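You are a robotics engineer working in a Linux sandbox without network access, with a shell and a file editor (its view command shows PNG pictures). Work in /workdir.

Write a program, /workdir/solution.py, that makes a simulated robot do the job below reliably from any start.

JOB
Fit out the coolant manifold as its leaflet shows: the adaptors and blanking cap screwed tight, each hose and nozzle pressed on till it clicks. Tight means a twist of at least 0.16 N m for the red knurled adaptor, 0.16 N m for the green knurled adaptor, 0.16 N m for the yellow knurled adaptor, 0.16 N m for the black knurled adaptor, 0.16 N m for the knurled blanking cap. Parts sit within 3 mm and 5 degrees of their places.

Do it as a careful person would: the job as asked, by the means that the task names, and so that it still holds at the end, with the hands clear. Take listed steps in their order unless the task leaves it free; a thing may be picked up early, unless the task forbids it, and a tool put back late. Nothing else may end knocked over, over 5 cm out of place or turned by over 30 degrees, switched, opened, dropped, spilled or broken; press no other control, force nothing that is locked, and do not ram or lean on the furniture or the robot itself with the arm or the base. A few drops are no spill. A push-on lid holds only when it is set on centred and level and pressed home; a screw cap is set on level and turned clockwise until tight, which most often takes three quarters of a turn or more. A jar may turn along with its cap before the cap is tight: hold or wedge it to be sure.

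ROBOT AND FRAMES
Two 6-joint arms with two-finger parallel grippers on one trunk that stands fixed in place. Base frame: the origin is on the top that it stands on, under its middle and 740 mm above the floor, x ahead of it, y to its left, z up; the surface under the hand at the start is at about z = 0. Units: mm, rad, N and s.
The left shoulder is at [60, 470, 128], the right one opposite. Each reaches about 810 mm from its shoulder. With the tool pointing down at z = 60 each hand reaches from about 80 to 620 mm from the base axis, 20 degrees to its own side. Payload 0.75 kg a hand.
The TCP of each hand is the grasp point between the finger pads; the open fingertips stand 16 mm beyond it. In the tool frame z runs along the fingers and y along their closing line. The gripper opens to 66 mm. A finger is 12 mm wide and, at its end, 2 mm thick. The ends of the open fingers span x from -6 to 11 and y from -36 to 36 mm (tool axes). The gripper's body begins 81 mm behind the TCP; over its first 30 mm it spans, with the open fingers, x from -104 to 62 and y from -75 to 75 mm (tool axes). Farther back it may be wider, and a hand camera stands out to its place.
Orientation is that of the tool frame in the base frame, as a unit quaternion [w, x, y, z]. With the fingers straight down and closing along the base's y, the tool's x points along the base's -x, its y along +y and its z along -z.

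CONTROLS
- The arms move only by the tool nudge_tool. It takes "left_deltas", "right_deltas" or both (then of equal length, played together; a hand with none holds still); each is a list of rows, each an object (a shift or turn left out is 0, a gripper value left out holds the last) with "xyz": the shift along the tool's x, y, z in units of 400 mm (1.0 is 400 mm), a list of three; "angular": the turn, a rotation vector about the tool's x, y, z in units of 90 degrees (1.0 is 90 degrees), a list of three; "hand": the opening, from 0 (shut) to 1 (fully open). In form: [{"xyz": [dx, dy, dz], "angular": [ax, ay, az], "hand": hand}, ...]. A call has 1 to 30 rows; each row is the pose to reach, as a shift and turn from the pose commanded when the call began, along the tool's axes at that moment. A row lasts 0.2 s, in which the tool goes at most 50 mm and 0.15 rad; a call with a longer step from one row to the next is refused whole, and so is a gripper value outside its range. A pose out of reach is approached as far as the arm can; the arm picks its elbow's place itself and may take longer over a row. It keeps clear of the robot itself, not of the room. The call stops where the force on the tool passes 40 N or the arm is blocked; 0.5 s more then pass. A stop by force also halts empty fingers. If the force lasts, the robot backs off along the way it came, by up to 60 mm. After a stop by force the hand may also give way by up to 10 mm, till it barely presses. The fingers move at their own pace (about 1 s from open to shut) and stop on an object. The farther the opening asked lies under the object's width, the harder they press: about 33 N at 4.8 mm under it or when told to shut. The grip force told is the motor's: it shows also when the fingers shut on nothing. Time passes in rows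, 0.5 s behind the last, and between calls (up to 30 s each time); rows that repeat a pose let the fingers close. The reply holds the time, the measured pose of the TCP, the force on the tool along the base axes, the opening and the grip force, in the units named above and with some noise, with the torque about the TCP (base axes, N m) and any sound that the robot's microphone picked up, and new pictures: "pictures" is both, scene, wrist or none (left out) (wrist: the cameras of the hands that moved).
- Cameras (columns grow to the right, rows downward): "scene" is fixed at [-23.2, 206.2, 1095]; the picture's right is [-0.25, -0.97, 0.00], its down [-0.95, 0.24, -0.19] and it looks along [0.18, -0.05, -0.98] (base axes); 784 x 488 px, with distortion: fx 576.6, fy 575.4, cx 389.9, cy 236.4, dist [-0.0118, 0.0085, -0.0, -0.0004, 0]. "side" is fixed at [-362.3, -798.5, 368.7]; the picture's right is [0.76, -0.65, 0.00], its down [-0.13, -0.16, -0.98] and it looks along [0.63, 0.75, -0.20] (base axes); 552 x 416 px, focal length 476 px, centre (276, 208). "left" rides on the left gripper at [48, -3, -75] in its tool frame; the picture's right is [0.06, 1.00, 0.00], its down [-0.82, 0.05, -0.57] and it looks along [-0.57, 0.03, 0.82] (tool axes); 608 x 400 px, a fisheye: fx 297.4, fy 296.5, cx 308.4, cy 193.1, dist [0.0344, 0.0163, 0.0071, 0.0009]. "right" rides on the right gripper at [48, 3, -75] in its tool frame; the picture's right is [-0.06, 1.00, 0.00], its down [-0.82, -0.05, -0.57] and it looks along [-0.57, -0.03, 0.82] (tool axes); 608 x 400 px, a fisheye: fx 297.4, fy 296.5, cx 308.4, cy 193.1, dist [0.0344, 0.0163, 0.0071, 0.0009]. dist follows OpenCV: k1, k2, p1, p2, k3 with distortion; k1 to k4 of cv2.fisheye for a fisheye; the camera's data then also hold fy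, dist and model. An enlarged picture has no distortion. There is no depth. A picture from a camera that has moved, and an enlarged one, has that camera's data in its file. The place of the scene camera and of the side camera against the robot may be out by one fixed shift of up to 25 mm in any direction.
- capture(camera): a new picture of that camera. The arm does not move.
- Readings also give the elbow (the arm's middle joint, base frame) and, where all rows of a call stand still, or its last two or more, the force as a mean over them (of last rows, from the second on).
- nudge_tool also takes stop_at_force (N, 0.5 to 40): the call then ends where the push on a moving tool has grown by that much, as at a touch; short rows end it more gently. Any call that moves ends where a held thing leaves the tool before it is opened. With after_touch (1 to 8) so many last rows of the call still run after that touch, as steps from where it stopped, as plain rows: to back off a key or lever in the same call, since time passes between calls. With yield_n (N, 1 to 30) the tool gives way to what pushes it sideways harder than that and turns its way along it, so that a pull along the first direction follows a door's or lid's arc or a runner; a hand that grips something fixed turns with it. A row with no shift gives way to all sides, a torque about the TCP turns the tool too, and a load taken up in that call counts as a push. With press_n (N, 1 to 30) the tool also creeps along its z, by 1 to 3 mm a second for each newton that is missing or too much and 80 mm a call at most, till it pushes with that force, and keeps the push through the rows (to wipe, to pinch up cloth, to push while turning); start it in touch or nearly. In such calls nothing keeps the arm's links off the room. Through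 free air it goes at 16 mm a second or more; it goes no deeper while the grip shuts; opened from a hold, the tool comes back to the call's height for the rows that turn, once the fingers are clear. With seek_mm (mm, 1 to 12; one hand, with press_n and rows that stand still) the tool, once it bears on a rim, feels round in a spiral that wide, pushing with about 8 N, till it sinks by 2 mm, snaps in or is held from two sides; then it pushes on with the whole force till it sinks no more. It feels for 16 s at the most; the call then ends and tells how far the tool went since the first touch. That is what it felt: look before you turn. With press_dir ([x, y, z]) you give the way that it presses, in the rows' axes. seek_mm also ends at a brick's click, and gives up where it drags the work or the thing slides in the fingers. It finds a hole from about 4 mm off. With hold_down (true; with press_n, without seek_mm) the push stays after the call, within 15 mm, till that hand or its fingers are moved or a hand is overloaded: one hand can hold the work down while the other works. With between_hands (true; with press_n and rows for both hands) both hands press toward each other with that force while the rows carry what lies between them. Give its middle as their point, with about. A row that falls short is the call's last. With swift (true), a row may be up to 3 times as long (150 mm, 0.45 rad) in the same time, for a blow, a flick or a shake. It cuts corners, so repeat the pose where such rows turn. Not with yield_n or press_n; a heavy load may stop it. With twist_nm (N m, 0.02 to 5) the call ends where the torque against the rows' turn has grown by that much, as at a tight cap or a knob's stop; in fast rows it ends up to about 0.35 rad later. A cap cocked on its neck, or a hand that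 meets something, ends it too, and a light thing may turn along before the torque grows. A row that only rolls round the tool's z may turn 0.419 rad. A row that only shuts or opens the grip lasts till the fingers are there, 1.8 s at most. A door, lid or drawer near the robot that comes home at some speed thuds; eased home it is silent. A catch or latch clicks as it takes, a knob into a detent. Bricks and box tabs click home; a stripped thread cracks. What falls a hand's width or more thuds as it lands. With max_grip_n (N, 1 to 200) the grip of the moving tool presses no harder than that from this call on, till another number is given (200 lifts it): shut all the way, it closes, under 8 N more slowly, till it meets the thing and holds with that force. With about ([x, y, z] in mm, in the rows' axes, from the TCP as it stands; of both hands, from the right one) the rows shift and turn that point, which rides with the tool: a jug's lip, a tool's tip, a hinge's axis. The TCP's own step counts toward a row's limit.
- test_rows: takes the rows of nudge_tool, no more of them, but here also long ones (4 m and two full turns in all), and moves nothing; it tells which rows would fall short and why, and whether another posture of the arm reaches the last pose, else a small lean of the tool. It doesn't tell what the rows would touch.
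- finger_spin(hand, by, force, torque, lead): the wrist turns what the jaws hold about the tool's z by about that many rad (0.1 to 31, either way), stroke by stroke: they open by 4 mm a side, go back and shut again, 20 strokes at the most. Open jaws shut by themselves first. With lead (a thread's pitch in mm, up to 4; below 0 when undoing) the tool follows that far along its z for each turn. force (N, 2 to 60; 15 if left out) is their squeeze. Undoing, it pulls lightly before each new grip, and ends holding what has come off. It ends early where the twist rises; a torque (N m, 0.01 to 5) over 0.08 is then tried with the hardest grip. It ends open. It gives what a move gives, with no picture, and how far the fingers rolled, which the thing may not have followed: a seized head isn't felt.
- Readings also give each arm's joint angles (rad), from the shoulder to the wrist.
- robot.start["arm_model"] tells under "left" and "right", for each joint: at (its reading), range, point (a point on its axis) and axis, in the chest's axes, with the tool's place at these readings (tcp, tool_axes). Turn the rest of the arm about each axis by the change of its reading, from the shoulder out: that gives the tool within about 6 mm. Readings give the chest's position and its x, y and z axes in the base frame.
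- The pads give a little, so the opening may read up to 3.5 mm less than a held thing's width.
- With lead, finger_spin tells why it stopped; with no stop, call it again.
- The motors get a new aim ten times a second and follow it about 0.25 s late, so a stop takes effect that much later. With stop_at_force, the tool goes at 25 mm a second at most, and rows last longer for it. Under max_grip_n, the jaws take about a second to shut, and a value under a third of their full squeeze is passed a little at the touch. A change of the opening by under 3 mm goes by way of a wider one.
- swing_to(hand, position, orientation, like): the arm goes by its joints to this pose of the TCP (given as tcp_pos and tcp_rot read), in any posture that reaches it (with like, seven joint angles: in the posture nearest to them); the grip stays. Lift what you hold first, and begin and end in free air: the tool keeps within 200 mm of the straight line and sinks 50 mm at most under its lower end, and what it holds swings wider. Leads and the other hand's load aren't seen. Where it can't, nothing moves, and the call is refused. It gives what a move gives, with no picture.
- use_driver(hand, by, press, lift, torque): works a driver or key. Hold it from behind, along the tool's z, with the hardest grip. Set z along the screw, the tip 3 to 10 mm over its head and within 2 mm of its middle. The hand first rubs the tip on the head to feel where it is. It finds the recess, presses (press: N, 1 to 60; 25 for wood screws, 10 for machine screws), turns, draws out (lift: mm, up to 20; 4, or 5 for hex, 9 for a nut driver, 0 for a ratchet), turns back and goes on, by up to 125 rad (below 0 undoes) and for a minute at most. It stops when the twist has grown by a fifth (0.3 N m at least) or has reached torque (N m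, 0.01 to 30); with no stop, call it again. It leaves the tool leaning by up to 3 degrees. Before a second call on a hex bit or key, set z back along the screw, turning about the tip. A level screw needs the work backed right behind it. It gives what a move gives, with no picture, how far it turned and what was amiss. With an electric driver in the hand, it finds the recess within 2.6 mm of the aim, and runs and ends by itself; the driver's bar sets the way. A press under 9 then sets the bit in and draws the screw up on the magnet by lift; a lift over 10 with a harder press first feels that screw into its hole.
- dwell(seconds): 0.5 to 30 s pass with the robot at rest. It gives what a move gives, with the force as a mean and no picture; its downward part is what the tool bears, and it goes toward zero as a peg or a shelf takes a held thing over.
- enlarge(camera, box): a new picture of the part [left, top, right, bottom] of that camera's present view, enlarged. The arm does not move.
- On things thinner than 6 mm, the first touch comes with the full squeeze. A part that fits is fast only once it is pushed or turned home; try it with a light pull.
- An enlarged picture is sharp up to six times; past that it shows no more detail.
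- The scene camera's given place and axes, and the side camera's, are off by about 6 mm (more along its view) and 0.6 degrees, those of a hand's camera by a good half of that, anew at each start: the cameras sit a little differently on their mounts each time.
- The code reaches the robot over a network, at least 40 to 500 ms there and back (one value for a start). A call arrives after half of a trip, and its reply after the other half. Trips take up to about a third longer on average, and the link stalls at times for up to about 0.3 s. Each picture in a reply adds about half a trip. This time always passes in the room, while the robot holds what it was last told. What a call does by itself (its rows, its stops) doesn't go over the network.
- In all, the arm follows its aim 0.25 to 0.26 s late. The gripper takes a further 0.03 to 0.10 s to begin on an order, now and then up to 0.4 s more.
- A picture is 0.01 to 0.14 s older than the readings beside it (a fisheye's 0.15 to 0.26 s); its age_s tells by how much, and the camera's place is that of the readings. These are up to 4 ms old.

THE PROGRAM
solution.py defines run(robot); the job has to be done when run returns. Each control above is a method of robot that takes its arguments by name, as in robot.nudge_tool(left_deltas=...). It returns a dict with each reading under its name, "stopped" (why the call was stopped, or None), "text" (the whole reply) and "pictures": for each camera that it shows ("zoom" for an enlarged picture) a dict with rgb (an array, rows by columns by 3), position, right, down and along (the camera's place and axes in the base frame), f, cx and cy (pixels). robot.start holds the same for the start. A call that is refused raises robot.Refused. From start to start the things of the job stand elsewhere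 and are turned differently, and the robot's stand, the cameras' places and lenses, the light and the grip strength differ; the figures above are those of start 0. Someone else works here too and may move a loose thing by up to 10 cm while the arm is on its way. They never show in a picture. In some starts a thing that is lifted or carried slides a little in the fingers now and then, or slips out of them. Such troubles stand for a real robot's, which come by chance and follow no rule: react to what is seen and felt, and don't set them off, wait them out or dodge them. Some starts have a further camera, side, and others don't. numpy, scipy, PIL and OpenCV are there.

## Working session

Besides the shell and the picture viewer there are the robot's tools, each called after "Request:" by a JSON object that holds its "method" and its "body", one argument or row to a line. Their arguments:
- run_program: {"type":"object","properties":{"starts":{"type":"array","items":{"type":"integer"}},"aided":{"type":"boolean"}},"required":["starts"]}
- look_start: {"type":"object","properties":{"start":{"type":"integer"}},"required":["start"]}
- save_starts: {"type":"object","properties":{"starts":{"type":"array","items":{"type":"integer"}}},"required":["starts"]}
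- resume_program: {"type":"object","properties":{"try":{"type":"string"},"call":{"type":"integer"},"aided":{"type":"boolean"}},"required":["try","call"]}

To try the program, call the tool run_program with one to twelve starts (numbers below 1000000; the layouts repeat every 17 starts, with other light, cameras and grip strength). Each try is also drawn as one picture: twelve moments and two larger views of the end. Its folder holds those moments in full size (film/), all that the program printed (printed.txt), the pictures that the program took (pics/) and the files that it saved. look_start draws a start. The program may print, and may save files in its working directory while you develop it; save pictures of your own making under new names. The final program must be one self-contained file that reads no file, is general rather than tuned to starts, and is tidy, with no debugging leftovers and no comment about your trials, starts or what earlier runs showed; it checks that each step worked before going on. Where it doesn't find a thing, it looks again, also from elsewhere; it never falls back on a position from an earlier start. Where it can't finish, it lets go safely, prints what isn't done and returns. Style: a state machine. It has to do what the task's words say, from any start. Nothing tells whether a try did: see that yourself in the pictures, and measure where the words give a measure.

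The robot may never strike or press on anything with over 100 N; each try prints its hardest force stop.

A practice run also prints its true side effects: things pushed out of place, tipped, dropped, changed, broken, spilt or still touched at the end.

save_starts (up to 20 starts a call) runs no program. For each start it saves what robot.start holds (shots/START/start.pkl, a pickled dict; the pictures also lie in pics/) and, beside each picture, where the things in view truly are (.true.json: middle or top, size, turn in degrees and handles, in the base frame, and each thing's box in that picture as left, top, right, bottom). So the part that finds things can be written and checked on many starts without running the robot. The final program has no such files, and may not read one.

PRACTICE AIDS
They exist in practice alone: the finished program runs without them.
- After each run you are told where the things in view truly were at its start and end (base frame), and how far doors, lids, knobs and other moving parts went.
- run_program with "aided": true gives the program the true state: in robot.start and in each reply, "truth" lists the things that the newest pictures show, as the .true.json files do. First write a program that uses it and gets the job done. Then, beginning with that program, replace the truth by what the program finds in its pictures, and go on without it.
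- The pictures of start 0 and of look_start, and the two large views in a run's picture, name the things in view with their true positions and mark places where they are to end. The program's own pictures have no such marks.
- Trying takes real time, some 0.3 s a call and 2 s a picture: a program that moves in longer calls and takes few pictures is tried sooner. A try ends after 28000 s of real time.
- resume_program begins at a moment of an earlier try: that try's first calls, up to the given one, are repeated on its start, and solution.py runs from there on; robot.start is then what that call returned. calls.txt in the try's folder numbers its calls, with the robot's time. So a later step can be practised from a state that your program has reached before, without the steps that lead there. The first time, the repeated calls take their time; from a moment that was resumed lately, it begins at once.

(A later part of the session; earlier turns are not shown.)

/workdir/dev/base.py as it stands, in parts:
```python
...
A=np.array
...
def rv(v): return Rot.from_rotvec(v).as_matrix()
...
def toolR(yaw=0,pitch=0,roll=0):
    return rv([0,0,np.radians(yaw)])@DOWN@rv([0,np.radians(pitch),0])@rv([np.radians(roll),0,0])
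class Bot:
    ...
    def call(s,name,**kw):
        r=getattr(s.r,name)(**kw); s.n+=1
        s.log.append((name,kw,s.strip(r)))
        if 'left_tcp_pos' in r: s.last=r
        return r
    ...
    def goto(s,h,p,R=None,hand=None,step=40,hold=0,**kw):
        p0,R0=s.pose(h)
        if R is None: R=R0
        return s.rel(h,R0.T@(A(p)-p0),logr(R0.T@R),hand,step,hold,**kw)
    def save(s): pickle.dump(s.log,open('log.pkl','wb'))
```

Request:
{"method": "run_program", "body": {
  "starts": [5,3],
  "aided": true
}}

```text
start 5: the program ran to its end; ended at 127 s after 70 calls; force stops 0; side effects: none; picture: runs/004_start5/film.png
truly, at the start (base frame, mm): red knurled adaptor middle [180.0, -31.0, 16.0], turned 19.0 degrees; longest hose middle [369.0, -126.0, 60.0], turned -87.0 degrees; cone nozzle middle [481.0, -232.0, 18.0], turned -171.0 degrees; green knurled adaptor middle [270.0, 383.0, 16.0], turned -107.0 degrees; medium hose middle [450.0, 9.0, 30.0], turned 29.0 degrees; needle nozzle middle [292.0, 103.0, 25.0], turned -14.0 degrees; yellow knurled adaptor middle [465.0, 133.0, 16.0], turned -59.0 degrees; short hose middle [237.0, 144.0, 22.0], turned 83.0 degrees; flare nozzle middle [414.0, 89.0, 18.0], turned 130.0 degrees; black knurled adaptor middle [225.0, 188.0, 16.0], turned -36.0 degrees; long hose middle [227.0, 55.0, 39.0], turned -53.0 degrees; stub nozzle middle [214.0, -249.0, 11.0], turned 14.0 degrees; knurled blanking cap middle [173.0, 207.0, 9.0], turned 150.0 degrees; brass bush middle [375.0, -415.0, 26.0], turned -90.0 degrees; wheel arbor middle [455.0, -335.0, 104.0], turned -90.0 degrees; knurled nut middle [455.0, -415.0, 20.0], turned -90.0 degrees
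truly, at the end (base frame, mm): red knurled adaptor middle [180.0, -31.0, 16.0], turned 19.0 degrees; longest hose middle [369.0, -126.0, 60.0], turned -87.0 degrees; cone nozzle middle [481.0, -232.0, 18.0], turned -171.0 degrees; green knurled adaptor middle [270.0, 383.0, 16.0], turned -107.0 degrees; medium hose middle [450.0, 9.0, 30.0], turned 29.0 degrees; needle nozzle middle [292.0, 103.0, 25.0], turned -14.0 degrees; yellow knurled adaptor middle [465.0, 133.0, 16.0], turned -59.0 degrees; short hose middle [237.0, 144.0, 22.0], turned 83.0 degrees; flare nozzle middle [414.0, 89.0, 18.0], turned 130.0 degrees; black knurled adaptor middle [225.0, 188.0, 16.0], turned -36.0 degrees; long hose middle [227.0, 55.0, 39.0], turned -53.0 degrees; stub nozzle middle [214.0, -249.0, 11.0], turned 14.0 degrees; knurled blanking cap middle [173.0, 207.0, 9.0], turned 150.0 degrees; blue spacer middle [290.0, -415.0, 20.0], turned -90.0 degrees; brass bush middle [375.0, -415.0, 26.0], turned -90.0 degrees; wheel arbor middle [455.0, -335.0, 104.0], turned -90.0 degrees
tures'])
right 0 [309. -43. 217.] [3.2 1.  4. ] [-0.3 -0.5 -0.6] None [-5.2, -11.1, -5.3] 82.4 66.7
right 1 [224. -40. 196.] [ 1.9  1.  -9.3] [-1.2  0.1  0.3] None [4.4, 10.0, 2.5] 87.7 71.2
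right 2 [ 237. -157.  238.] [-2.1  1.5  2.2] [ 0.8  0.1 -0.2] None [3.1, 5.6, 1.7] 92.4 74.9
right 3 [285. -40. 205.] [ -7.1 -17.4   9.1] [ 2.5 -2.1  5.6] None [-6.5, -10.6, -5.1] 96.5 77.8
right 4 [279. -98. 191.] [ 0.4  1.5 -7.6] [-0.8  1.1 -0.2] None [3.9, 8.8, 1.0] 100.6 81.5
right 5 [288. -40. 229.] [ 0.1 -0.8 -1.7] [-0.3 -0.2  0.4] None [5.3, 10.2, 3.6] 106.3 87.3
right 6 [220. -44. 197.] [-0.5  1.6  1. ] [ 0.2 -0.1 -0.4] None [1.6, 6.4, 0.3] 111.4 91.8
right 7 [328. -44. 236.] [ 0.1 -3.2  9.4] [ 1.  -0.5  0.1] None [-6.2, -10.2, -5.2] 115.1 94.4
right 8 [240. -40. 197.] [ -1.7   2.8 -10.5] [-1.2  0.4  0.1] None [5.2, 13.9, 3.9] 118.2 96.9
right 9 [247. -55. 201.] [ 0.8 -0.5  1.5] [0.3 0.3 0.3] None [5.2, 10.7, 2.3] 123.9 101.4
right 10 [255. -40. 229.] [-2.4 -9.2 -2.8] [  1.5 -10.9 -44.7] None [0.6, 1.4, 1.7] 128.6 105.2
right 11 [304. -40. 201.] [-42.3  -8.5  18.7] [ -5.7  -7.2 -27.5] None [-6.4, -9.9, -4.7] 131.6 107.1
right 12 [ 303. -105.  225.] [ 0.7  2.6 -8.7] [-0.9  0.6  0.4] None [5.9, 10.4, 3.8] 135.1 110.4
right 13 [257. -40. 188.] [ 1.4 -2.3 11.5] [ 1.2 -0.6  0.1] None [-1.0, -3.7, -0.1] 139.7 113.9
right 14 [220. -40. 172.] [  0.2   0.9 -11.2] [-1.6  0.   0.2] None [4.7, 10.3, 1.3] 143.3 116.7
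right 15 [290. -63. 206.] [-13.8   0.8  -0.6] [  2.4  -2.7 -18.6] None [-5.0, -11.7, -4.3] 148.3 120.6
time: 120.6
left_tcp_pos: [298.7, 453.8, 300.3]
left_tcp_rot: [-0.001, 0.001, 1.0, -0.004]
left_force: [0.4, 0.4, 0.4]
left_ft_torque: [0.0, -0.02, -0.02]
left_opening: 66.0
left_grasp_force: 0.0
left_joint angles: [0.059, -0.367, 0.0, 1.7, 0.009, 1.812, 0.059]
left_elbow: [8.2, 473.1, 429.0]
right_tcp_pos: [276.4, -61.9, 205.1]
right_tcp_rot: [-0.152, -0.65, 0.737, -0.107]
right_force: [-5.0, -11.7, -4.3]
right_ft_torque: [0.17, -0.07, 0.01]
right_opening: 66.0
right_grasp_force: 0.0
right_joint angles: [1.119, 0.723, 0.0, 0.588, -0.099, 2.196, -0.374]
right_elbow: [166.1, -251.0, 314.1]
right hand out of reach, approached as far as the arm can: row 12 (row 12: joint 5 at its end (1 is at the shoulder); short by 4.0 mm and 0.07 rad)
right joints allow a turn about the tool's z of: [3.316, -2.618]
chest position: [0.0, 0.0, 128.0]
chest axes: [[1.0, 0.0, 0.0], [0.0, 1.0, 0.0], [0.0, 0.0, 1.0]]
taken dict_keys(['stopped', 'text', 'taken', 'truth', 'pictures'])

start 3: the program ran to its end; ended at 103 s after 70 calls; force stops 0; side effects: none; picture: runs/004_start3/film.png
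truly, at the start (base frame, mm): red knurled adaptor middle [469.0, 50.0, 16.0], turned -74.0 degrees; longest hose middle [460.0, -147.0, 60.0], turned -82.0 degrees; cone nozzle middle [421.0, -65.0, 18.0], turned 126.0 degrees; green knurled adaptor middle [398.0, 366.0, 16.0], turned -35.0 degrees; medium hose middle [275.0, -282.0, 30.0], turned 103.0 degrees; needle nozzle middle [203.0, -141.0, 25.0], turned -142.0 degrees; yellow knurled adaptor middle [214.0, 335.0, 16.0], turned 36.0 degrees; short hose middle [535.0, -248.0, 22.0], turned -35.0 degrees; flare nozzle middle [191.0, -199.0, 18.0], turned -112.0 degrees; black knurled adaptor middle [165.0, -30.0, 16.0], turned -137.0 degrees; long hose middle [465.0, -61.0, 39.0], turned 121.0 degrees; stub nozzle middle [378.0, 57.0, 12.0], turned -66.0 degrees; knurled blanking cap middle [206.0, 178.0, 9.0], turned -18.0 degrees; brass bush middle [375.0, -465.0, 26.0], turned -90.0 degrees; knurled nut middle [455.0, -465.0, 20.0], turned -90.0 degrees; wheel arbor middle [455.0, -385.0, 104.0], turned -90.0 degrees
truly, at the end (base frame, mm): red knurled adaptor middle [469.0, 50.0, 16.0], turned -74.0 degrees; longest hose middle [460.0, -147.0, 60.0], turned -82.0 degrees; cone nozzle middle [421.0, -65.0, 18.0], turned 126.0 degrees; green knurled adaptor middle [398.0, 366.0, 16.0], turned -35.0 degrees; medium hose middle [275.0, -282.0, 30.0], turned 103.0 degrees; needle nozzle middle [203.0, -141.0, 25.0], turned -142.0 degrees; yellow knurled adaptor middle [214.0, 335.0, 16.0], turned 36.0 degrees; short hose middle [535.0, -248.0, 22.0], turned -35.0 degrees; flare nozzle middle [191.0, -199.0, 18.0], turned -112.0 degrees; black knurled adaptor middle [165.0, -30.0, 16.0], turned -137.0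 degrees; long hose middle [465.0, -61.0, 39.0], turned 121.0 degrees; stub nozzle middle [378.0, 57.0, 12.0], turned -66.0 degrees; knurled blanking cap middle [206.0, 178.0, 9.0], turned -18.0 degrees; blue spacer middle [290.0, -465.0, 20.0], turned -90.0 degrees; brass bush middle [375.0, -465.0, 26.0], turned -90.0 degrees; wheel arbor middle [455.0, -385.0, 104.0], turned -90.0 degrees
ictures'])
right 0 [309. -43. 217.] [ 2.5 -0.6 -2.3] [-0.5  0.1 -0.1] None [-6.6, -10.6, -4.8] 74.9 54.8
right 1 [224. -40. 196.] [  0.8   1.2 -10.1] [-1.2  0.3  0.3] None [4.1, 10.0, 2.6] 79.8 58.7
right 2 [ 237. -157.  238.] [-2.5  0.3  4.2] [ 0.6 -0.   0. ] None [4.4, 7.2, 2.7] 83.7 61.7
right 3 [285. -40. 205.] [ -6.8 -18.1   9.5] [ 2.5 -2.   6.1] None [-6.6, -10.3, -4.9] 87.6 64.0
right 4 [279. -98. 191.] [ 1.8  2.  -9.5] [-1.1  0.6 -0.6] None [4.9, 10.2, 1.7] 91.6 67.0
right 5 [288. -40. 229.] [-0.4 -1.4  0.1] [0.2 0.2 0.3] None [5.7, 8.4, 3.3] 97.3 72.1
right 6 [220. -44. 197.] [-1.   1.4 -1.5] [-0.1 -0.3 -0.2] None [3.3, 10.3, 3.0] 101.9 75.9
right 7 [328. -44. 236.] [-0.4 -4.6  9.4] [ 1.3 -0.3  0.4] None [-5.8, -11.0, -5.7] 104.8 77.8
right 8 [240. -40. 197.] [ -1.2   3.5 -10.7] [-1.3  0.4 -0.4] None [5.3, 13.9, 2.6] 107.7 79.7
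right 9 [247. -55. 201.] [2.6 0.5 3.1] [ 0.1 -0.   0.5] None [6.0, 10.2, 1.8] 112.0 83.5
right 10 [255. -40. 229.] [-2.7 -9.6 -1.9] [  1.7 -10.6 -44.8] None [-5.5, -10.4, -5.3] 115.8 86.4
right 11 [304. -40. 201.] [-43.5  -8.4  20.2] [ -5.7  -7.2 -27.2] None [-5.6, -11.3, -4.8] 118.1 87.6
right 12 [ 303. -105.  225.] [ 1.2  3.4 -9.7] [-0.8  0.6  0.2] None [5.5, 8.1, 2.5] 122.2 90.3
right 13 [257. -40. 188.] [ 1.  -2.7 10.3] [ 1.  -0.8  0.2] None [0.7, 2.6, 2.7] 126.4 93.1
right 14 [220. -40. 172.] [  0.4   0.4 -10.4] [-1.2  0.7  0.2] None [5.0, 11.4, 1.3] 129.4 95.2
right 15 [290. -63. 206.] [-16.4   1.5  -0.8] [  2.6  -3.8 -22.4] None [-5.2, -10.7, -4.6] 133.7 98.6
time: 98.6
left_tcp_pos: [296.7, 451.0, 297.7]
left_tcp_rot: [-0.001, 0.001, 1.0, -0.003]
left_force: [0.3, -0.3, -0.2]
left_ft_torque: [0.0, -0.02, 0.01]
left_opening: 66.0
left_grasp_force: 0.1
left_joint angles: [0.073, -0.374, 0.0, 1.716, 0.009, 1.803, 0.073]
left_elbow: [6.0, 474.1, 429.2]
right_tcp_pos: [273.8, -61.2, 204.9]
right_tcp_rot: [-0.149, -0.624, 0.76, -0.107]
right_force: [-5.2, -10.7, -4.6]
right_ft_torque: [0.22, -0.03, 0.02]
right_opening: 66.0
right_grasp_force: 0.0
right_joint angles: [1.117, 0.716, 0.0, 0.6, -0.082, 2.189, -0.291]
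right_elbow: [166.1, -253.1, 315.0]
right hand out of reach, approached as far as the arm can: row 12 (row 12: joint 5 at its end (1 is at the shoulder); short by 7.0 mm and 0.122 rad)
right joints allow a turn about the tool's z of: [3.316, -2.618]
chest position: [-0.1, 0.1, 128.0]
chest axes: [[1.0, 0.0, 0.0], [0.0, 1.0, 0.0], [0.0, 0.0, 1.0]]
taken dict_keys(['stopped', 'text', 'taken', 'truth', 'pictures'])
```

```bash
cd /workdir; head -3 runs/004_start5/printed.txt; ls runs/004_start5 runs/004_start5/pics | head -30; cat > dev/mont.py <<'E'
import sys,cv2,numpy as np
def mont(fs,out,cols=3,w=None,label=True):
    ims=[cv2.imread(f) if isinstance(f,str) else f for f in fs]
    if w is None: w=max(i.shape[1] for i in ims)
    ims=[cv2.resize(i,(w,int(i.shape[0]*w/i.shape[1])),interpolation=cv2.INTER_AREA if w<i.shape[1] else cv2.INTER_CUBIC) if i.shape[1]!=w else i.copy() for i in ims]
    h=max(i.shape[0] for i in ims)
    ims=[np.pad(i,((0,h-i.shape[0]),(0,0),(0,0))) for i in ims]
    if label:
        for i,f in zip(ims,fs):
            if isinstance(f,str): cv2.putText(i,f.split('/')[-1][:-4],(4,16),0,.5,(0,0,255),1)
    while len(ims)%cols: ims.append(ims[0]*0)
    cv2.imwrite(out,np.vstack([np.hstack(ims[j:j+cols]) for j in range(0,len(ims),cols)]))
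if __name__=='__main__':
    mont(sys.argv[3:],'/workdir/v/a.png',int(sys.argv[1]),int(sys.argv[2]) or None)
E
python3 dev/mont.py 3 520 $(ls runs/004_start5/pics/0[0-2]*left.png | sed -n 2,10p)
```

```text
/workdir/runs/004_start5 True 2
left 0 [245.  93. 228.] [-0.1  2.3 -6. ] [ 1.   0.1 -0.2] None [-3.5, 5.9, -3.1] 5.0 3.8
left 1 [220.  63. 225.] [ 2.6 -1.6  0.1] [ 0.  -0.3  0.7] None [-4.0, 8.2, -4.4] 9.1 6.7
runs/004_start5:
calls.txt
film
film.png
log.pkl
pics
printed.txt
solution.py

runs/004_start5/pics:
000_left.json
000_left.png
000_right.json
000_right.png
000_scene.json
000_scene.png
000_side.json
000_side.png
003_left.json
003_left.png
006_left.json
006_left.png
008_left.json
008_left.png
011_left.json
011_left.png
014_left.json
014_left.png
016_left.json
016_left.png
```

View /workdir/v/a.png

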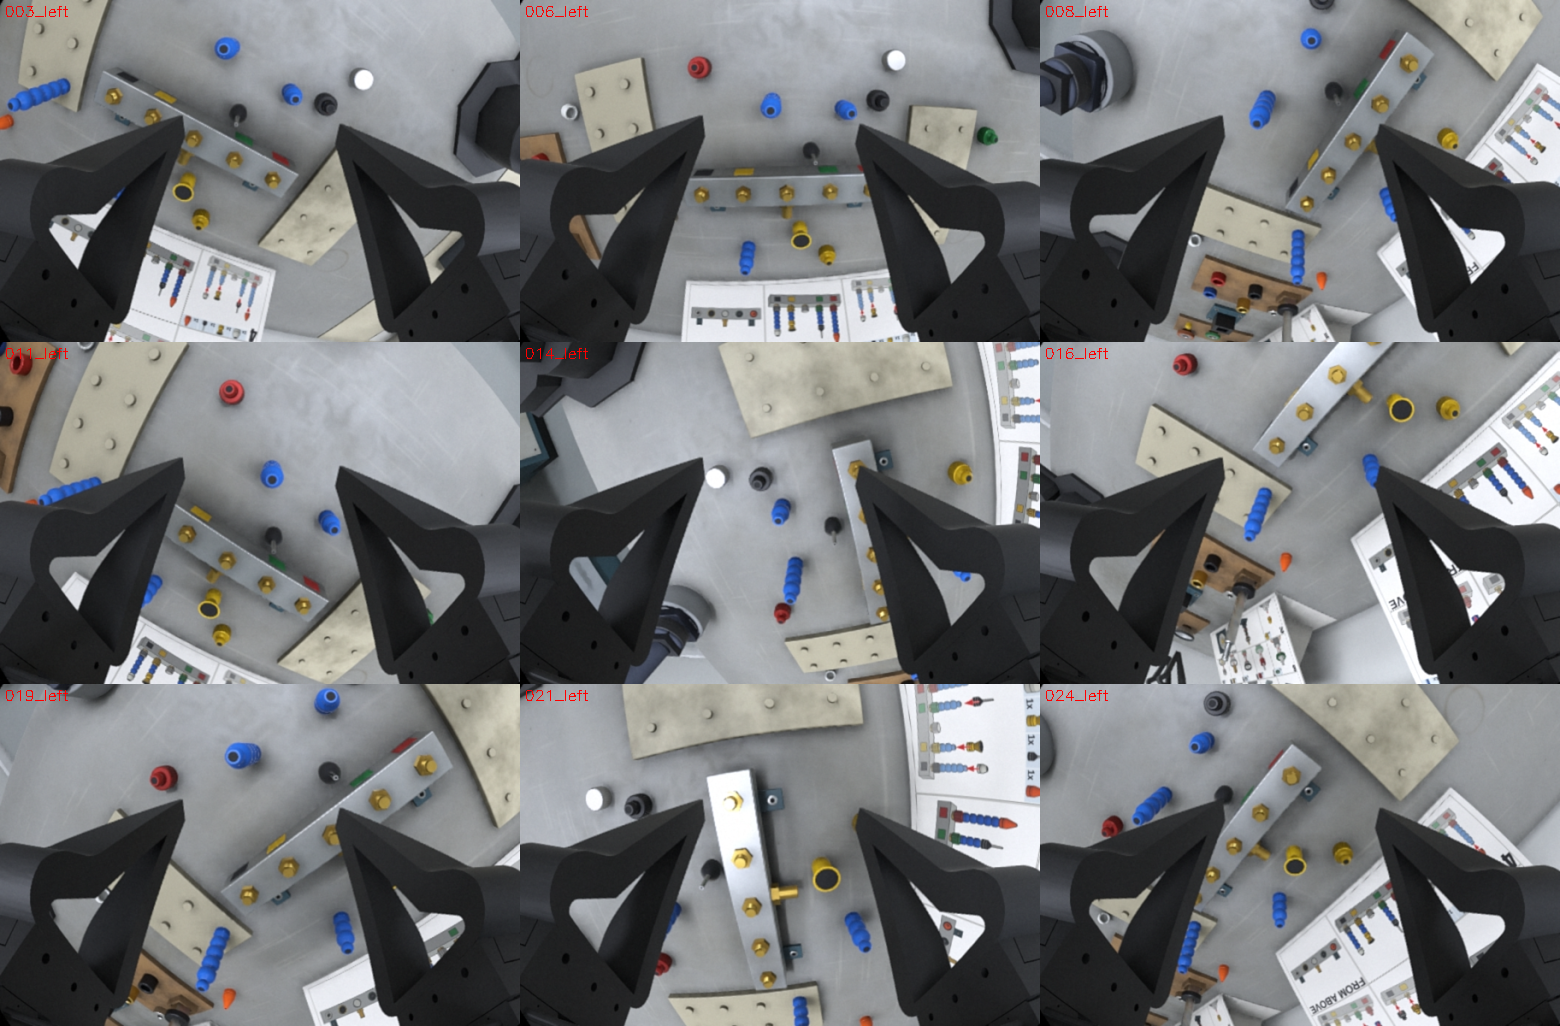

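```bash
cd /workdir; cat > dev/an1.py <<'E'
import sys; sys.path.insert(0,'/workdir/dev')
from base import *
from scipy.optimize import least_squares
np.set_printoptions(precision=2,suppress=True,linewidth=170)
def fish(c,X):
    r=np.hypot(X[...,0],X[...,1]); th=np.arctan2(r,X[...,2]); k=c['dist']
    d=th*(1+k[0]*th**2+k[1]*th**4+k[2]*th**6+k[3]*th**8)/np.maximum(r,1e-9)
    return np.stack([c['cx']+c['f']*X[...,0]*d,c['cy']+c['fy']*X[...,1]*d],-1)
def camR(c):
    R=np.stack([c['right'],c['down'],c['along']],1); u,_,v=np.linalg.svd(R); return u@v
log=pickle.load(open(sys.argv[1]+'/log.pkl','rb'))
if len(sys.argv)>2:
    print(log[3][2]['truth']); 
last=None
for name,kw,r in log:
    if 'left_tcp_pos' in r: last=r
    if name!='capture': continue
    h=kw['camera']; c=r['pictures'][h]
    T=r['truth']; T=T[h] if isinstance(T,dict) else T
    T=[t for t in T if 'box' in t and t['tilt']==0 and max(t['size'][:2])<30 and t['box'][0]>0 and t['box'][1]>0 and t['box'][2]<608 and t['box'][3]<400]
    if len(T)<4: print('few',len(T)); continue
    P=A([t['centre'] for t in T]); uv=A([[(t['box'][0]+t['box'][2])/2,(t['box'][1]+t['box'][3])/2] for t in T])
    R0=camR(c); p0=c['position']
    def res(x):
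        return (fish(c,(P-p0-x[:3])@(rv(x[3:])@R0))-uv).ravel()
    s=least_squares(res,np.zeros(6),x_scale=[1,1,1,.003,.003,.003],loss='soft_l1')
    print(h,len(T),'dp',s.x[:3],'dw',np.degrees(s.x[3:]),'rms %.2f'%np.sqrt(np.mean(s.fun**2)),A(last[h+'_joint angles'])[[0,1,3,4,5,6]])
E
python3 dev/an1.py runs/004_start5 v | cut -c1-700; python3 dev/an1.py runs/004_start3
```

```text
[{'name': 'red knurled adaptor', 'centre': [180.0, -31.0, 16.0], 'size': [26.0, 26.0, 31.0], 'yaw': 19.0, 'tilt': 0, 'foot_top_z': [0.0, 31.0]}, {'name': 'longest hose', 'centre': [369.0, -126.0, 60.0], 'size': [22.0, 21.0, 96.0], 'yaw': -87.0, 'tilt': 0, 'foot_top_z': [12.0, 108.0]}, {'name': 'cone nozzle', 'centre': [481.0, -232.0, 18.0], 'size': [22.0, 22.0, 36.0], 'yaw': -171.0, 'tilt': 0, 'foot_top_z': [0.0, 36.0]}, {'name': 'green knurled adaptor', 'centre': [270.0, 383.0, 16.0], 'size': [26.0, 26.0, 31.0], 'yaw': -107.0, 'tilt': 0, 'foot_top_z': [0.0, 31.0]}, {'name': 'medium hose', 'centre': [450.0, 9.0, 30.0], 'size': [22.0, 21.0, 60.0], 'yaw': 29.0, 'tilt': 0, 'foot_top_z': [0.0, 6
few 0
few 0
few 0
few 0
few 0
few 0
few 0
few 0
few 0
few 0
few 0
few 0
few 0
few 0
few 0
few 0
few 0
few 0
few 0
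few 0
few 0
few 0
few 0
few 0
few 0
few 0
few 0
few 0
few 0
few 0
few 0
few 0
few 0
few 0
few 0
few 0
few 0
few 0
few 0
few 0
few 0
few 0
few 0
few 0
few 0
few 0
few 0
few 0
few 0
few 0
few 0
few 0
few 0
few 0
few 0
few 0
few 0
few 0
few 0
few 0
few 0
few 0
few 0
few 0
```

```bash
cd /workdir; cat >> dev/base.py <<'E'
def camR(c):
    R=np.stack([c['right'],c['down'],c['along']],1); u,_,v=np.linalg.svd(R); return u@v
def projc(c,X):
    k=c.get('dist'); fy=c.get('fy',c['f'])
    if c.get('model')=='fisheye':
        r=np.hypot(X[...,0],X[...,1]); th=np.arctan2(r,X[...,2])
        d=th*(1+k[0]*th**2+k[1]*th**4+k[2]*th**6+k[3]*th**8)/np.maximum(r,1e-9)
        x,y=X[...,0]*d,X[...,1]*d
    else:
        x,y=X[...,0]/X[...,2],X[...,1]/X[...,2]
        if k is not None:
            r2=x*x+y*y; g=1+k[0]*r2+k[1]*r2*r2+k[4]*r2**3
            x,y=x*g+2*k[2]*x*y+k[3]*(r2+2*x*x),y*g+k[2]*(r2+2*y*y)+2*k[3]*x*y
    return np.stack([c['cx']+c['f']*x,c['cy']+fy*y],-1)
def proj(c,P): return projc(c,(A(P,float)-c['position'])@camR(c))
def zoom(b,cam,c,P,half):
    H,W=c['rgb'].shape[:2]; u=proj(c,P); hw=half*W/H
    u=np.clip(u,[hw,half],[W-hw,H-half])
    return b.call('enlarge',camera=cam,box=[int(u[0]-hw),int(u[1]-half),int(u[0]+hw),int(u[1]+half)])
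E
cat > dev/e2.py <<'E'
def run(robot):
    b=Bot(robot)
    T={t['name']:A(t['centre']) for t in robot.start['truth']}
    side=robot.start['pictures']['side']
    # left hand in the middle, right hand looks at it
    b.goto('left',[300,200,300],toolR(0))
    b.goto('left',[300,100,250],toolR(0))
    b.goto('right',[300,-300,280],toolR(0))
    b.goto('right',[300,-280,340],toolR(90,-55))
    for yaw,hand in ((0,1),(0,.45),(-90,.45),(-90,1),(-90,0)):
        b.goto('left',[300,100,250],toolR(yaw),hand=hand,hold=5)
        c=b.call('capture',camera='right')['pictures']['right']
        zoom(b,'right',c,[300,100,330],110)
        zoom(b,'side',side,[300,100,330],65)
        b.call('capture',camera='left')
    b.goto('right',[300,-400,300],toolR(0))
    b.goto('left',[200,130,160],toolR(0,-20),hand=1)
    c=b.call('capture',camera='left')['pictures']['left']
    for P in ([340,100,30],[340,30,30],[414,89,18],[292,103,25]):
        zoom(b,'left',c,P,50)
    b.goto('left',[300,350,300],toolR(0))
    for n in ['short hose','flare nozzle','cone nozzle','red knurled adaptor','longest hose','knurled blanking cap']:
        zoom(b,'side',side,T[n],34)
    b.save()
E
cat dev/base.py dev/e2.py > solution.py
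```

```text
(no output)
```

Request:
{"method": "run_program", "body": {
  "starts": [5],
  "aided": true
}}

```text
start 5: the program ran to its end; ended at 51 s after 43 calls; force stops 0; side effects: none; picture: runs/005_start5/film.png
truly, at the start (base frame, mm): red knurled adaptor middle [180.0, -31.0, 16.0], turned 19.0 degrees; longest hose middle [369.0, -126.0, 60.0], turned -87.0 degrees; cone nozzle middle [481.0, -232.0, 18.0], turned -171.0 degrees; green knurled adaptor middle [270.0, 383.0, 16.0], turned -107.0 degrees; medium hose middle [450.0, 9.0, 30.0], turned 29.0 degrees; needle nozzle middle [292.0, 103.0, 25.0], turned -14.0 degrees; yellow knurled adaptor middle [465.0, 133.0, 16.0], turned -59.0 degrees; short hose middle [237.0, 144.0, 22.0], turned 83.0 degrees; flare nozzle middle [414.0, 89.0, 18.0], turned 130.0 degrees; black knurled adaptor middle [225.0, 188.0, 16.0], turned -36.0 degrees; long hose middle [227.0, 55.0, 39.0], turned -53.0 degrees; stub nozzle middle [214.0, -249.0, 11.0], turned 14.0 degrees; knurled blanking cap middle [173.0, 207.0, 9.0], turned 150.0 degrees; brass bush middle [375.0, -415.0, 26.0], turned -90.0 degrees; wheel arbor middle [455.0, -335.0, 104.0], turned -90.0 degrees; knurled nut middle [455.0, -415.0, 20.0], turned -90.0 degrees
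truly, at the end (base frame, mm): red knurled adaptor middle [180.0, -31.0, 16.0], turned 19.0 degrees; longest hose middle [369.0, -126.0, 60.0], turned -87.0 degrees; cone nozzle middle [481.0, -232.0, 18.0], turned -171.0 degrees; green knurled adaptor middle [270.0, 383.0, 16.0], turned -107.0 degrees; medium hose middle [450.0, 9.0, 30.0], turned 29.0 degrees; needle nozzle middle [292.0, 103.0, 25.0], turned -14.0 degrees; yellow knurled adaptor middle [465.0, 133.0, 16.0], turned -59.0 degrees; short hose middle [237.0, 144.0, 22.0], turned 83.0 degrees; flare nozzle middle [414.0, 89.0, 18.0], turned 130.0 degrees; black knurled adaptor middle [225.0, 188.0, 16.0], turned -36.0 degrees; long hose middle [227.0, 55.0, 39.0], turned -53.0 degrees; stub nozzle middle [214.0, -249.0, 11.0], turned 14.0 degrees; knurled blanking cap middle [173.0, 207.0, 9.0], turned 150.0 degrees; blue spacer middle [290.0, -415.0, 20.0], turned -90.0 degrees; wheel arbor middle [455.0, -335.0, 104.0], turned -90.0 degrees; brass bush middle [375.0, -415.0, 26.0], turned -90.0 degrees
```

```bash
cd /workdir; ls runs/005_start5/pics/*.png | xargs -n1 basename | tr '\n' ' '; cd runs/005_start5/pics; python3 /workdir/dev/mont.py 3 520 $(ls *zoom.png | head -10 | sed -n '1p;3p;5p;7p;9p;2p;4p;6p;8p'); cp /workdir/v/a.png /workdir/v/b.png;  python3 /workdir/dev/mont.py 3 520 $(ls *zoom.png | tail -10) $(ls *left.png | sed -n '3p;6p')
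```

```text
000_left.png 000_right.png 000_scene.png 000_side.png 008_right.png 009_zoom.png 010_zoom.png 011_left.png 013_right.png 014_zoom.png 016_zoom.png 017_left.png 020_right.png 021_zoom.png 022_zoom.png 023_left.png 025_right.png 027_zoom.png 028_zoom.png 029_left.png 031_right.png 032_zoom.png 034_zoom.png 035_left.png 039_left.png 040_zoom.png 041_zoom.png 043_zoom.png 044_zoom.png 046_zoom.png 047_zoom.png 048_zoom.png 050_zoom.png 051_zoom.png 052_zoom.png 
```

View /workdir/v/b.png

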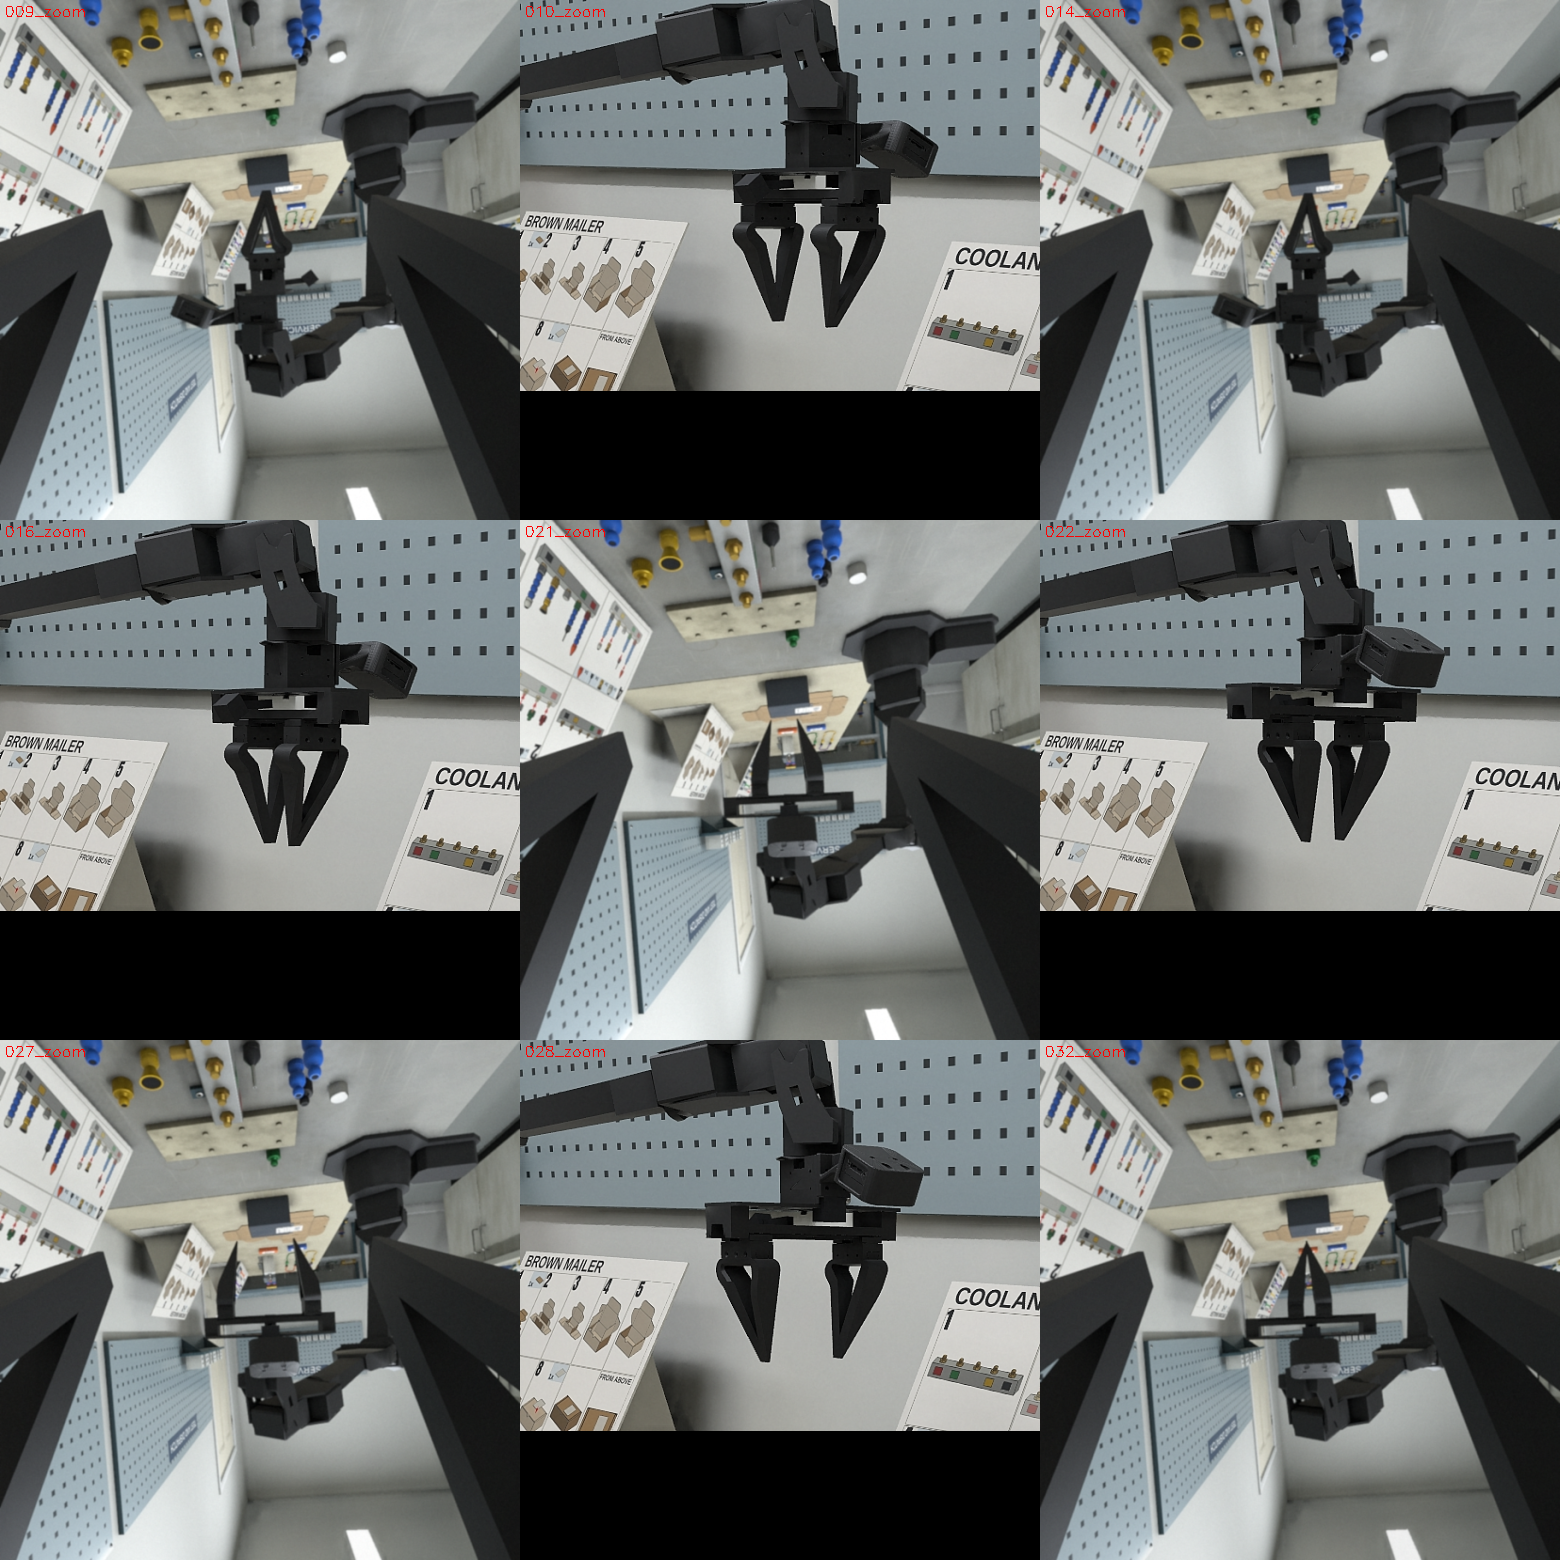

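View /workdir/v/a.png

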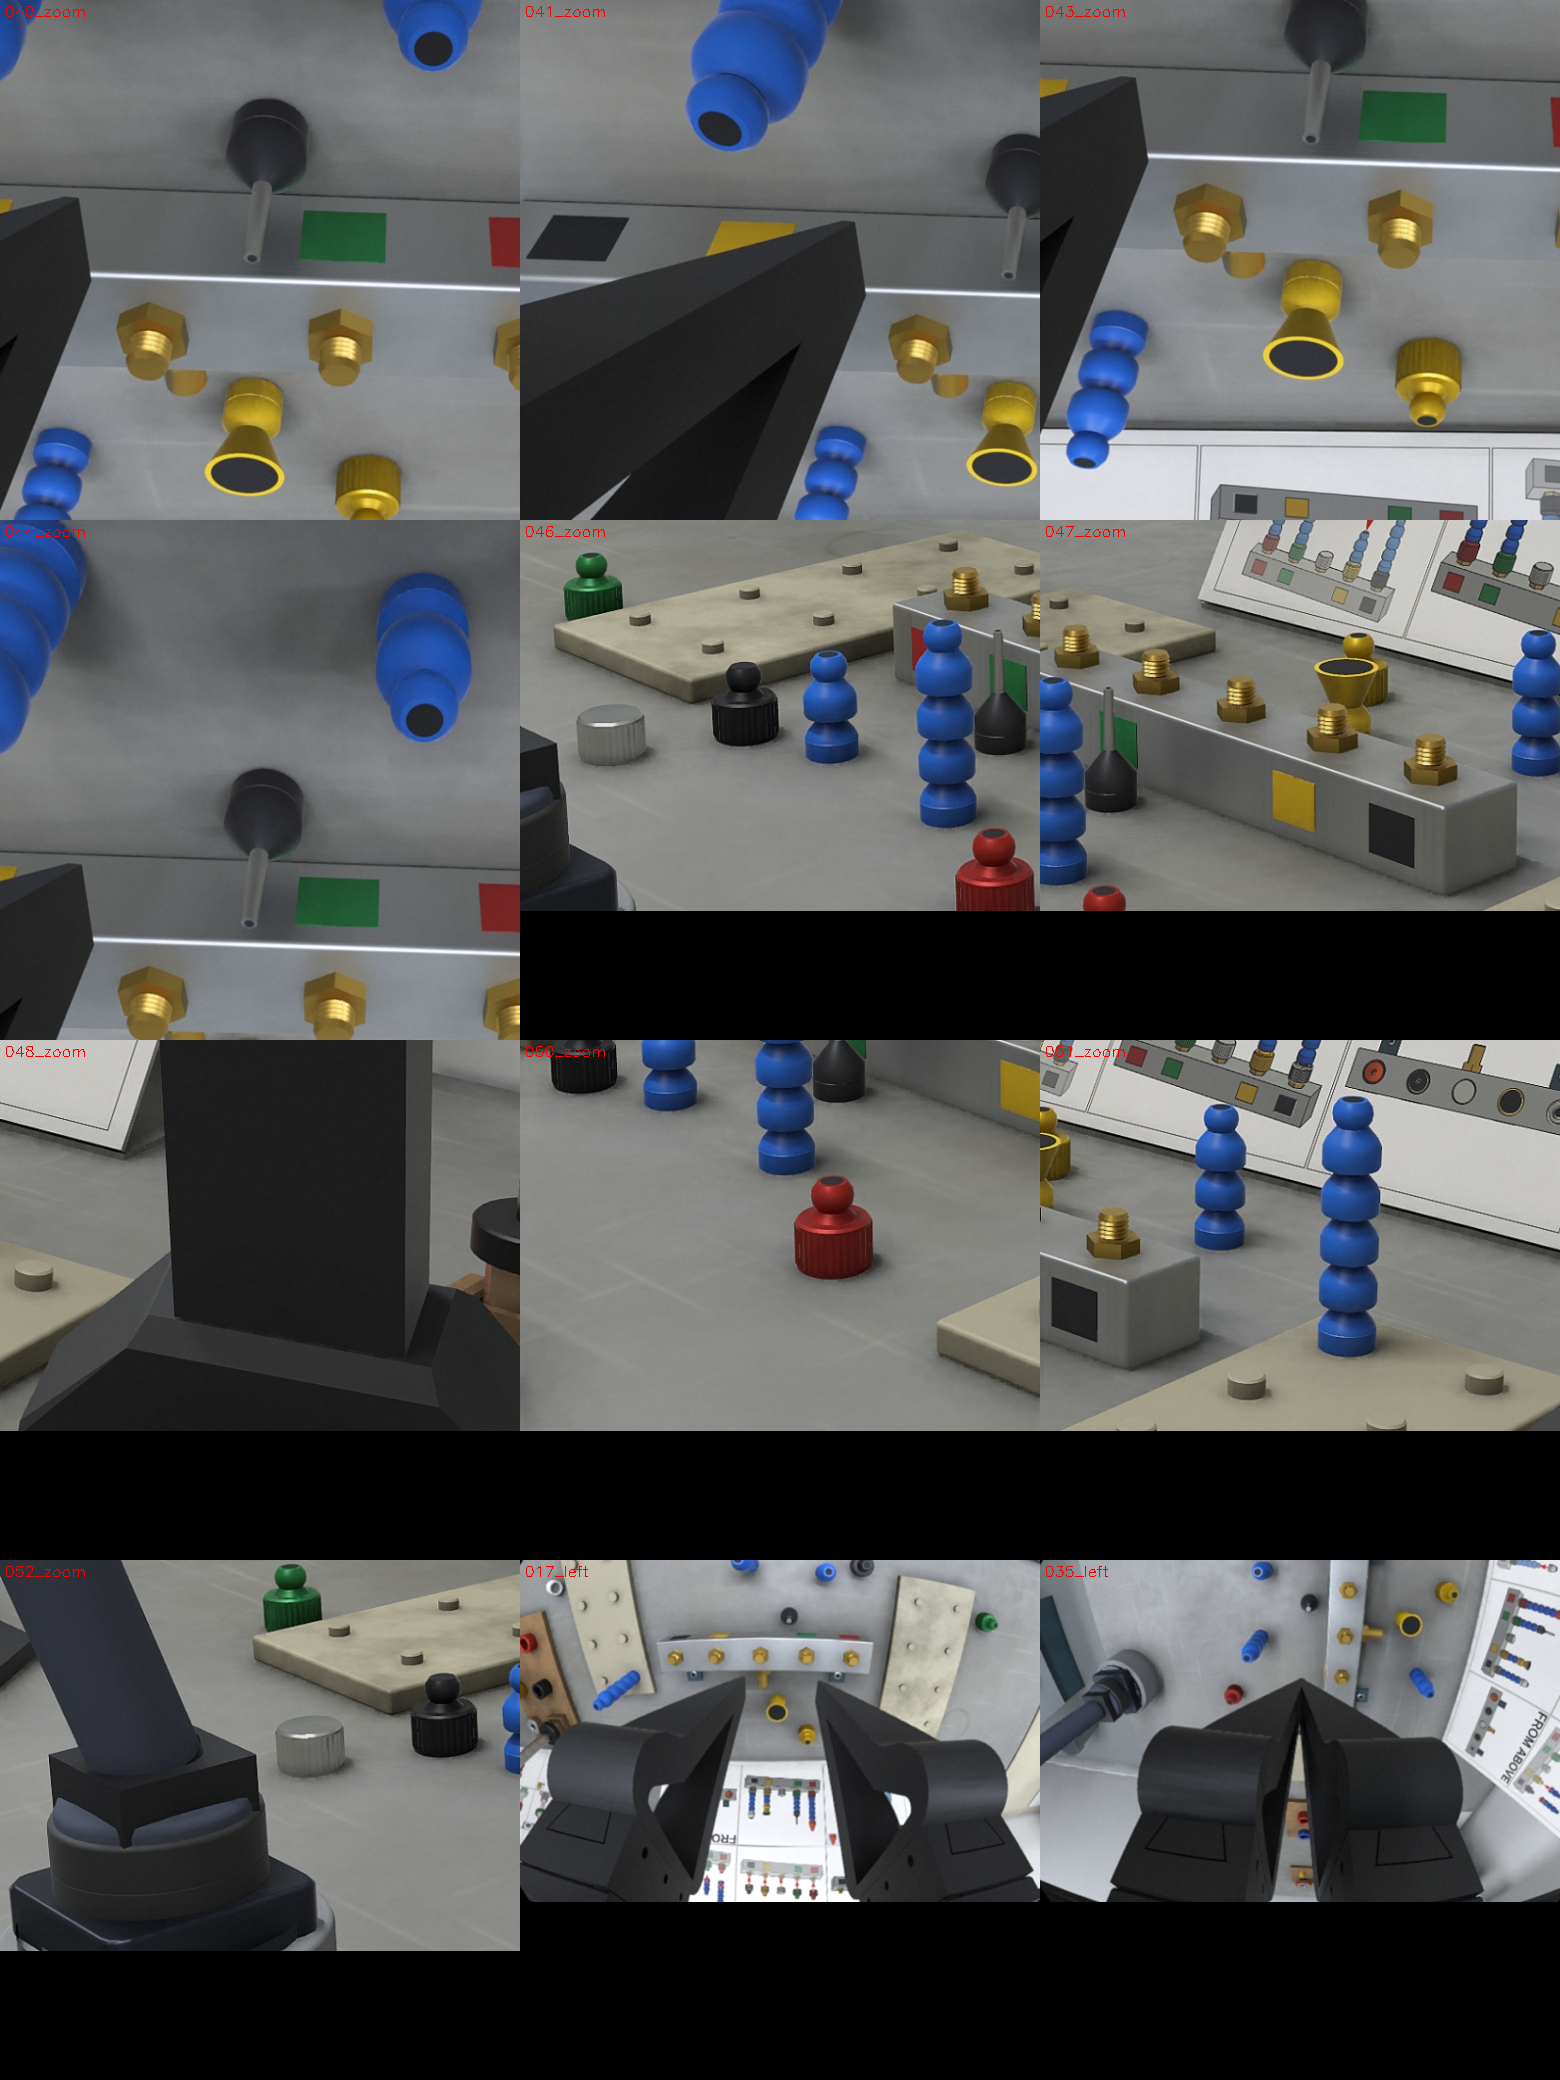

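```bash
cd /workdir; cat > dev/an2.py <<'E'
import sys; sys.path.insert(0,'/workdir/dev')
from base import *
import json
from mont import mont
def load(f):
    c=json.load(open(f[:-4]+'.json')); c={k:(A(v) if isinstance(v,list) else v) for k,v in c.items()}
    c['rgb']=cv2.imread(f)[:,:,::-1].copy(); return c
d='runs/005_start5/pics/'
out=[]
for f,P,u,hh in (('050',[180,-31,0],(884,1253),40),('046',[237,144,0],(883,770),55),('046',[173,207,0],(648,780),40),('046',[292,103,0],(1061,765),60),('051',[369,-126,12],(1429,1405),105),('046',[227,55,0],(1005,855),90)):
    pass
for f,P,box in (('050',[180,-31,0],(270,130,400,270)),('046',[237,144,0],(270,125,400,270)),('046',[292,103,0],(440,105,552,260)),('046',[173,207,0],(40,160,160,280)),('051',[369,-126,12],(270,50,390,200)),('051',[369,-126,12],(270,200,390,350))):
    c=load(d+f+'_zoom.png'); X=(A(P)-c['position'])@camR(c); s=c['f']/X[2]
    ray=A(P)-c['position']; el=np.degrees(np.arcsin(-ray[2]/np.linalg.norm(ray)))
    k=12/s
    im=cv2.resize(c['rgb'][box[1]:box[3],box[0]:box[2],::-1],None,fx=k,fy=k,interpolation=cv2.INTER_CUBIC)
    im=np.pad(im,((0,700),(0,700),(0,0)))[:660,:520].copy()
    for x in range(0,520,60): cv2.line(im,(x,0),(x,8),(0,0,255))
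    for y in range(0,660,60): cv2.line(im,(0,y),(8,y),(0,0,255))
    print(f,s,el); out.append(im)
mont(out,'v/a.png',3)
E
python3 dev/an2.py; cat runs/005_start5/pics/040_zoom.json; python3 -c "
import cv2;print(cv2.imread('runs/005_start5/pics/040_zoom.png').shape)"
```

```text
050 3.06739953782317 23.66228751837549
046 2.6054493540126145 19.938294113577186
046 2.581615592755007 19.950463510527
046 2.60760694108877 19.585493780771355
051 2.8687041281742336 21.494737049593063
051 2.8687041281742336 21.494737049593063
{"position": [129.7, 127.2, 215.2], "right": [-0.0589, 0.998, -0.021], "down": [0.5646, 0.0507, 0.8238], "along": [0.8233, 0.0366, -0.5665], "f": 1117.3, "cx": 462.1, "cy": 458.8, "age_s": 0.186}(608, 608, 3)
```

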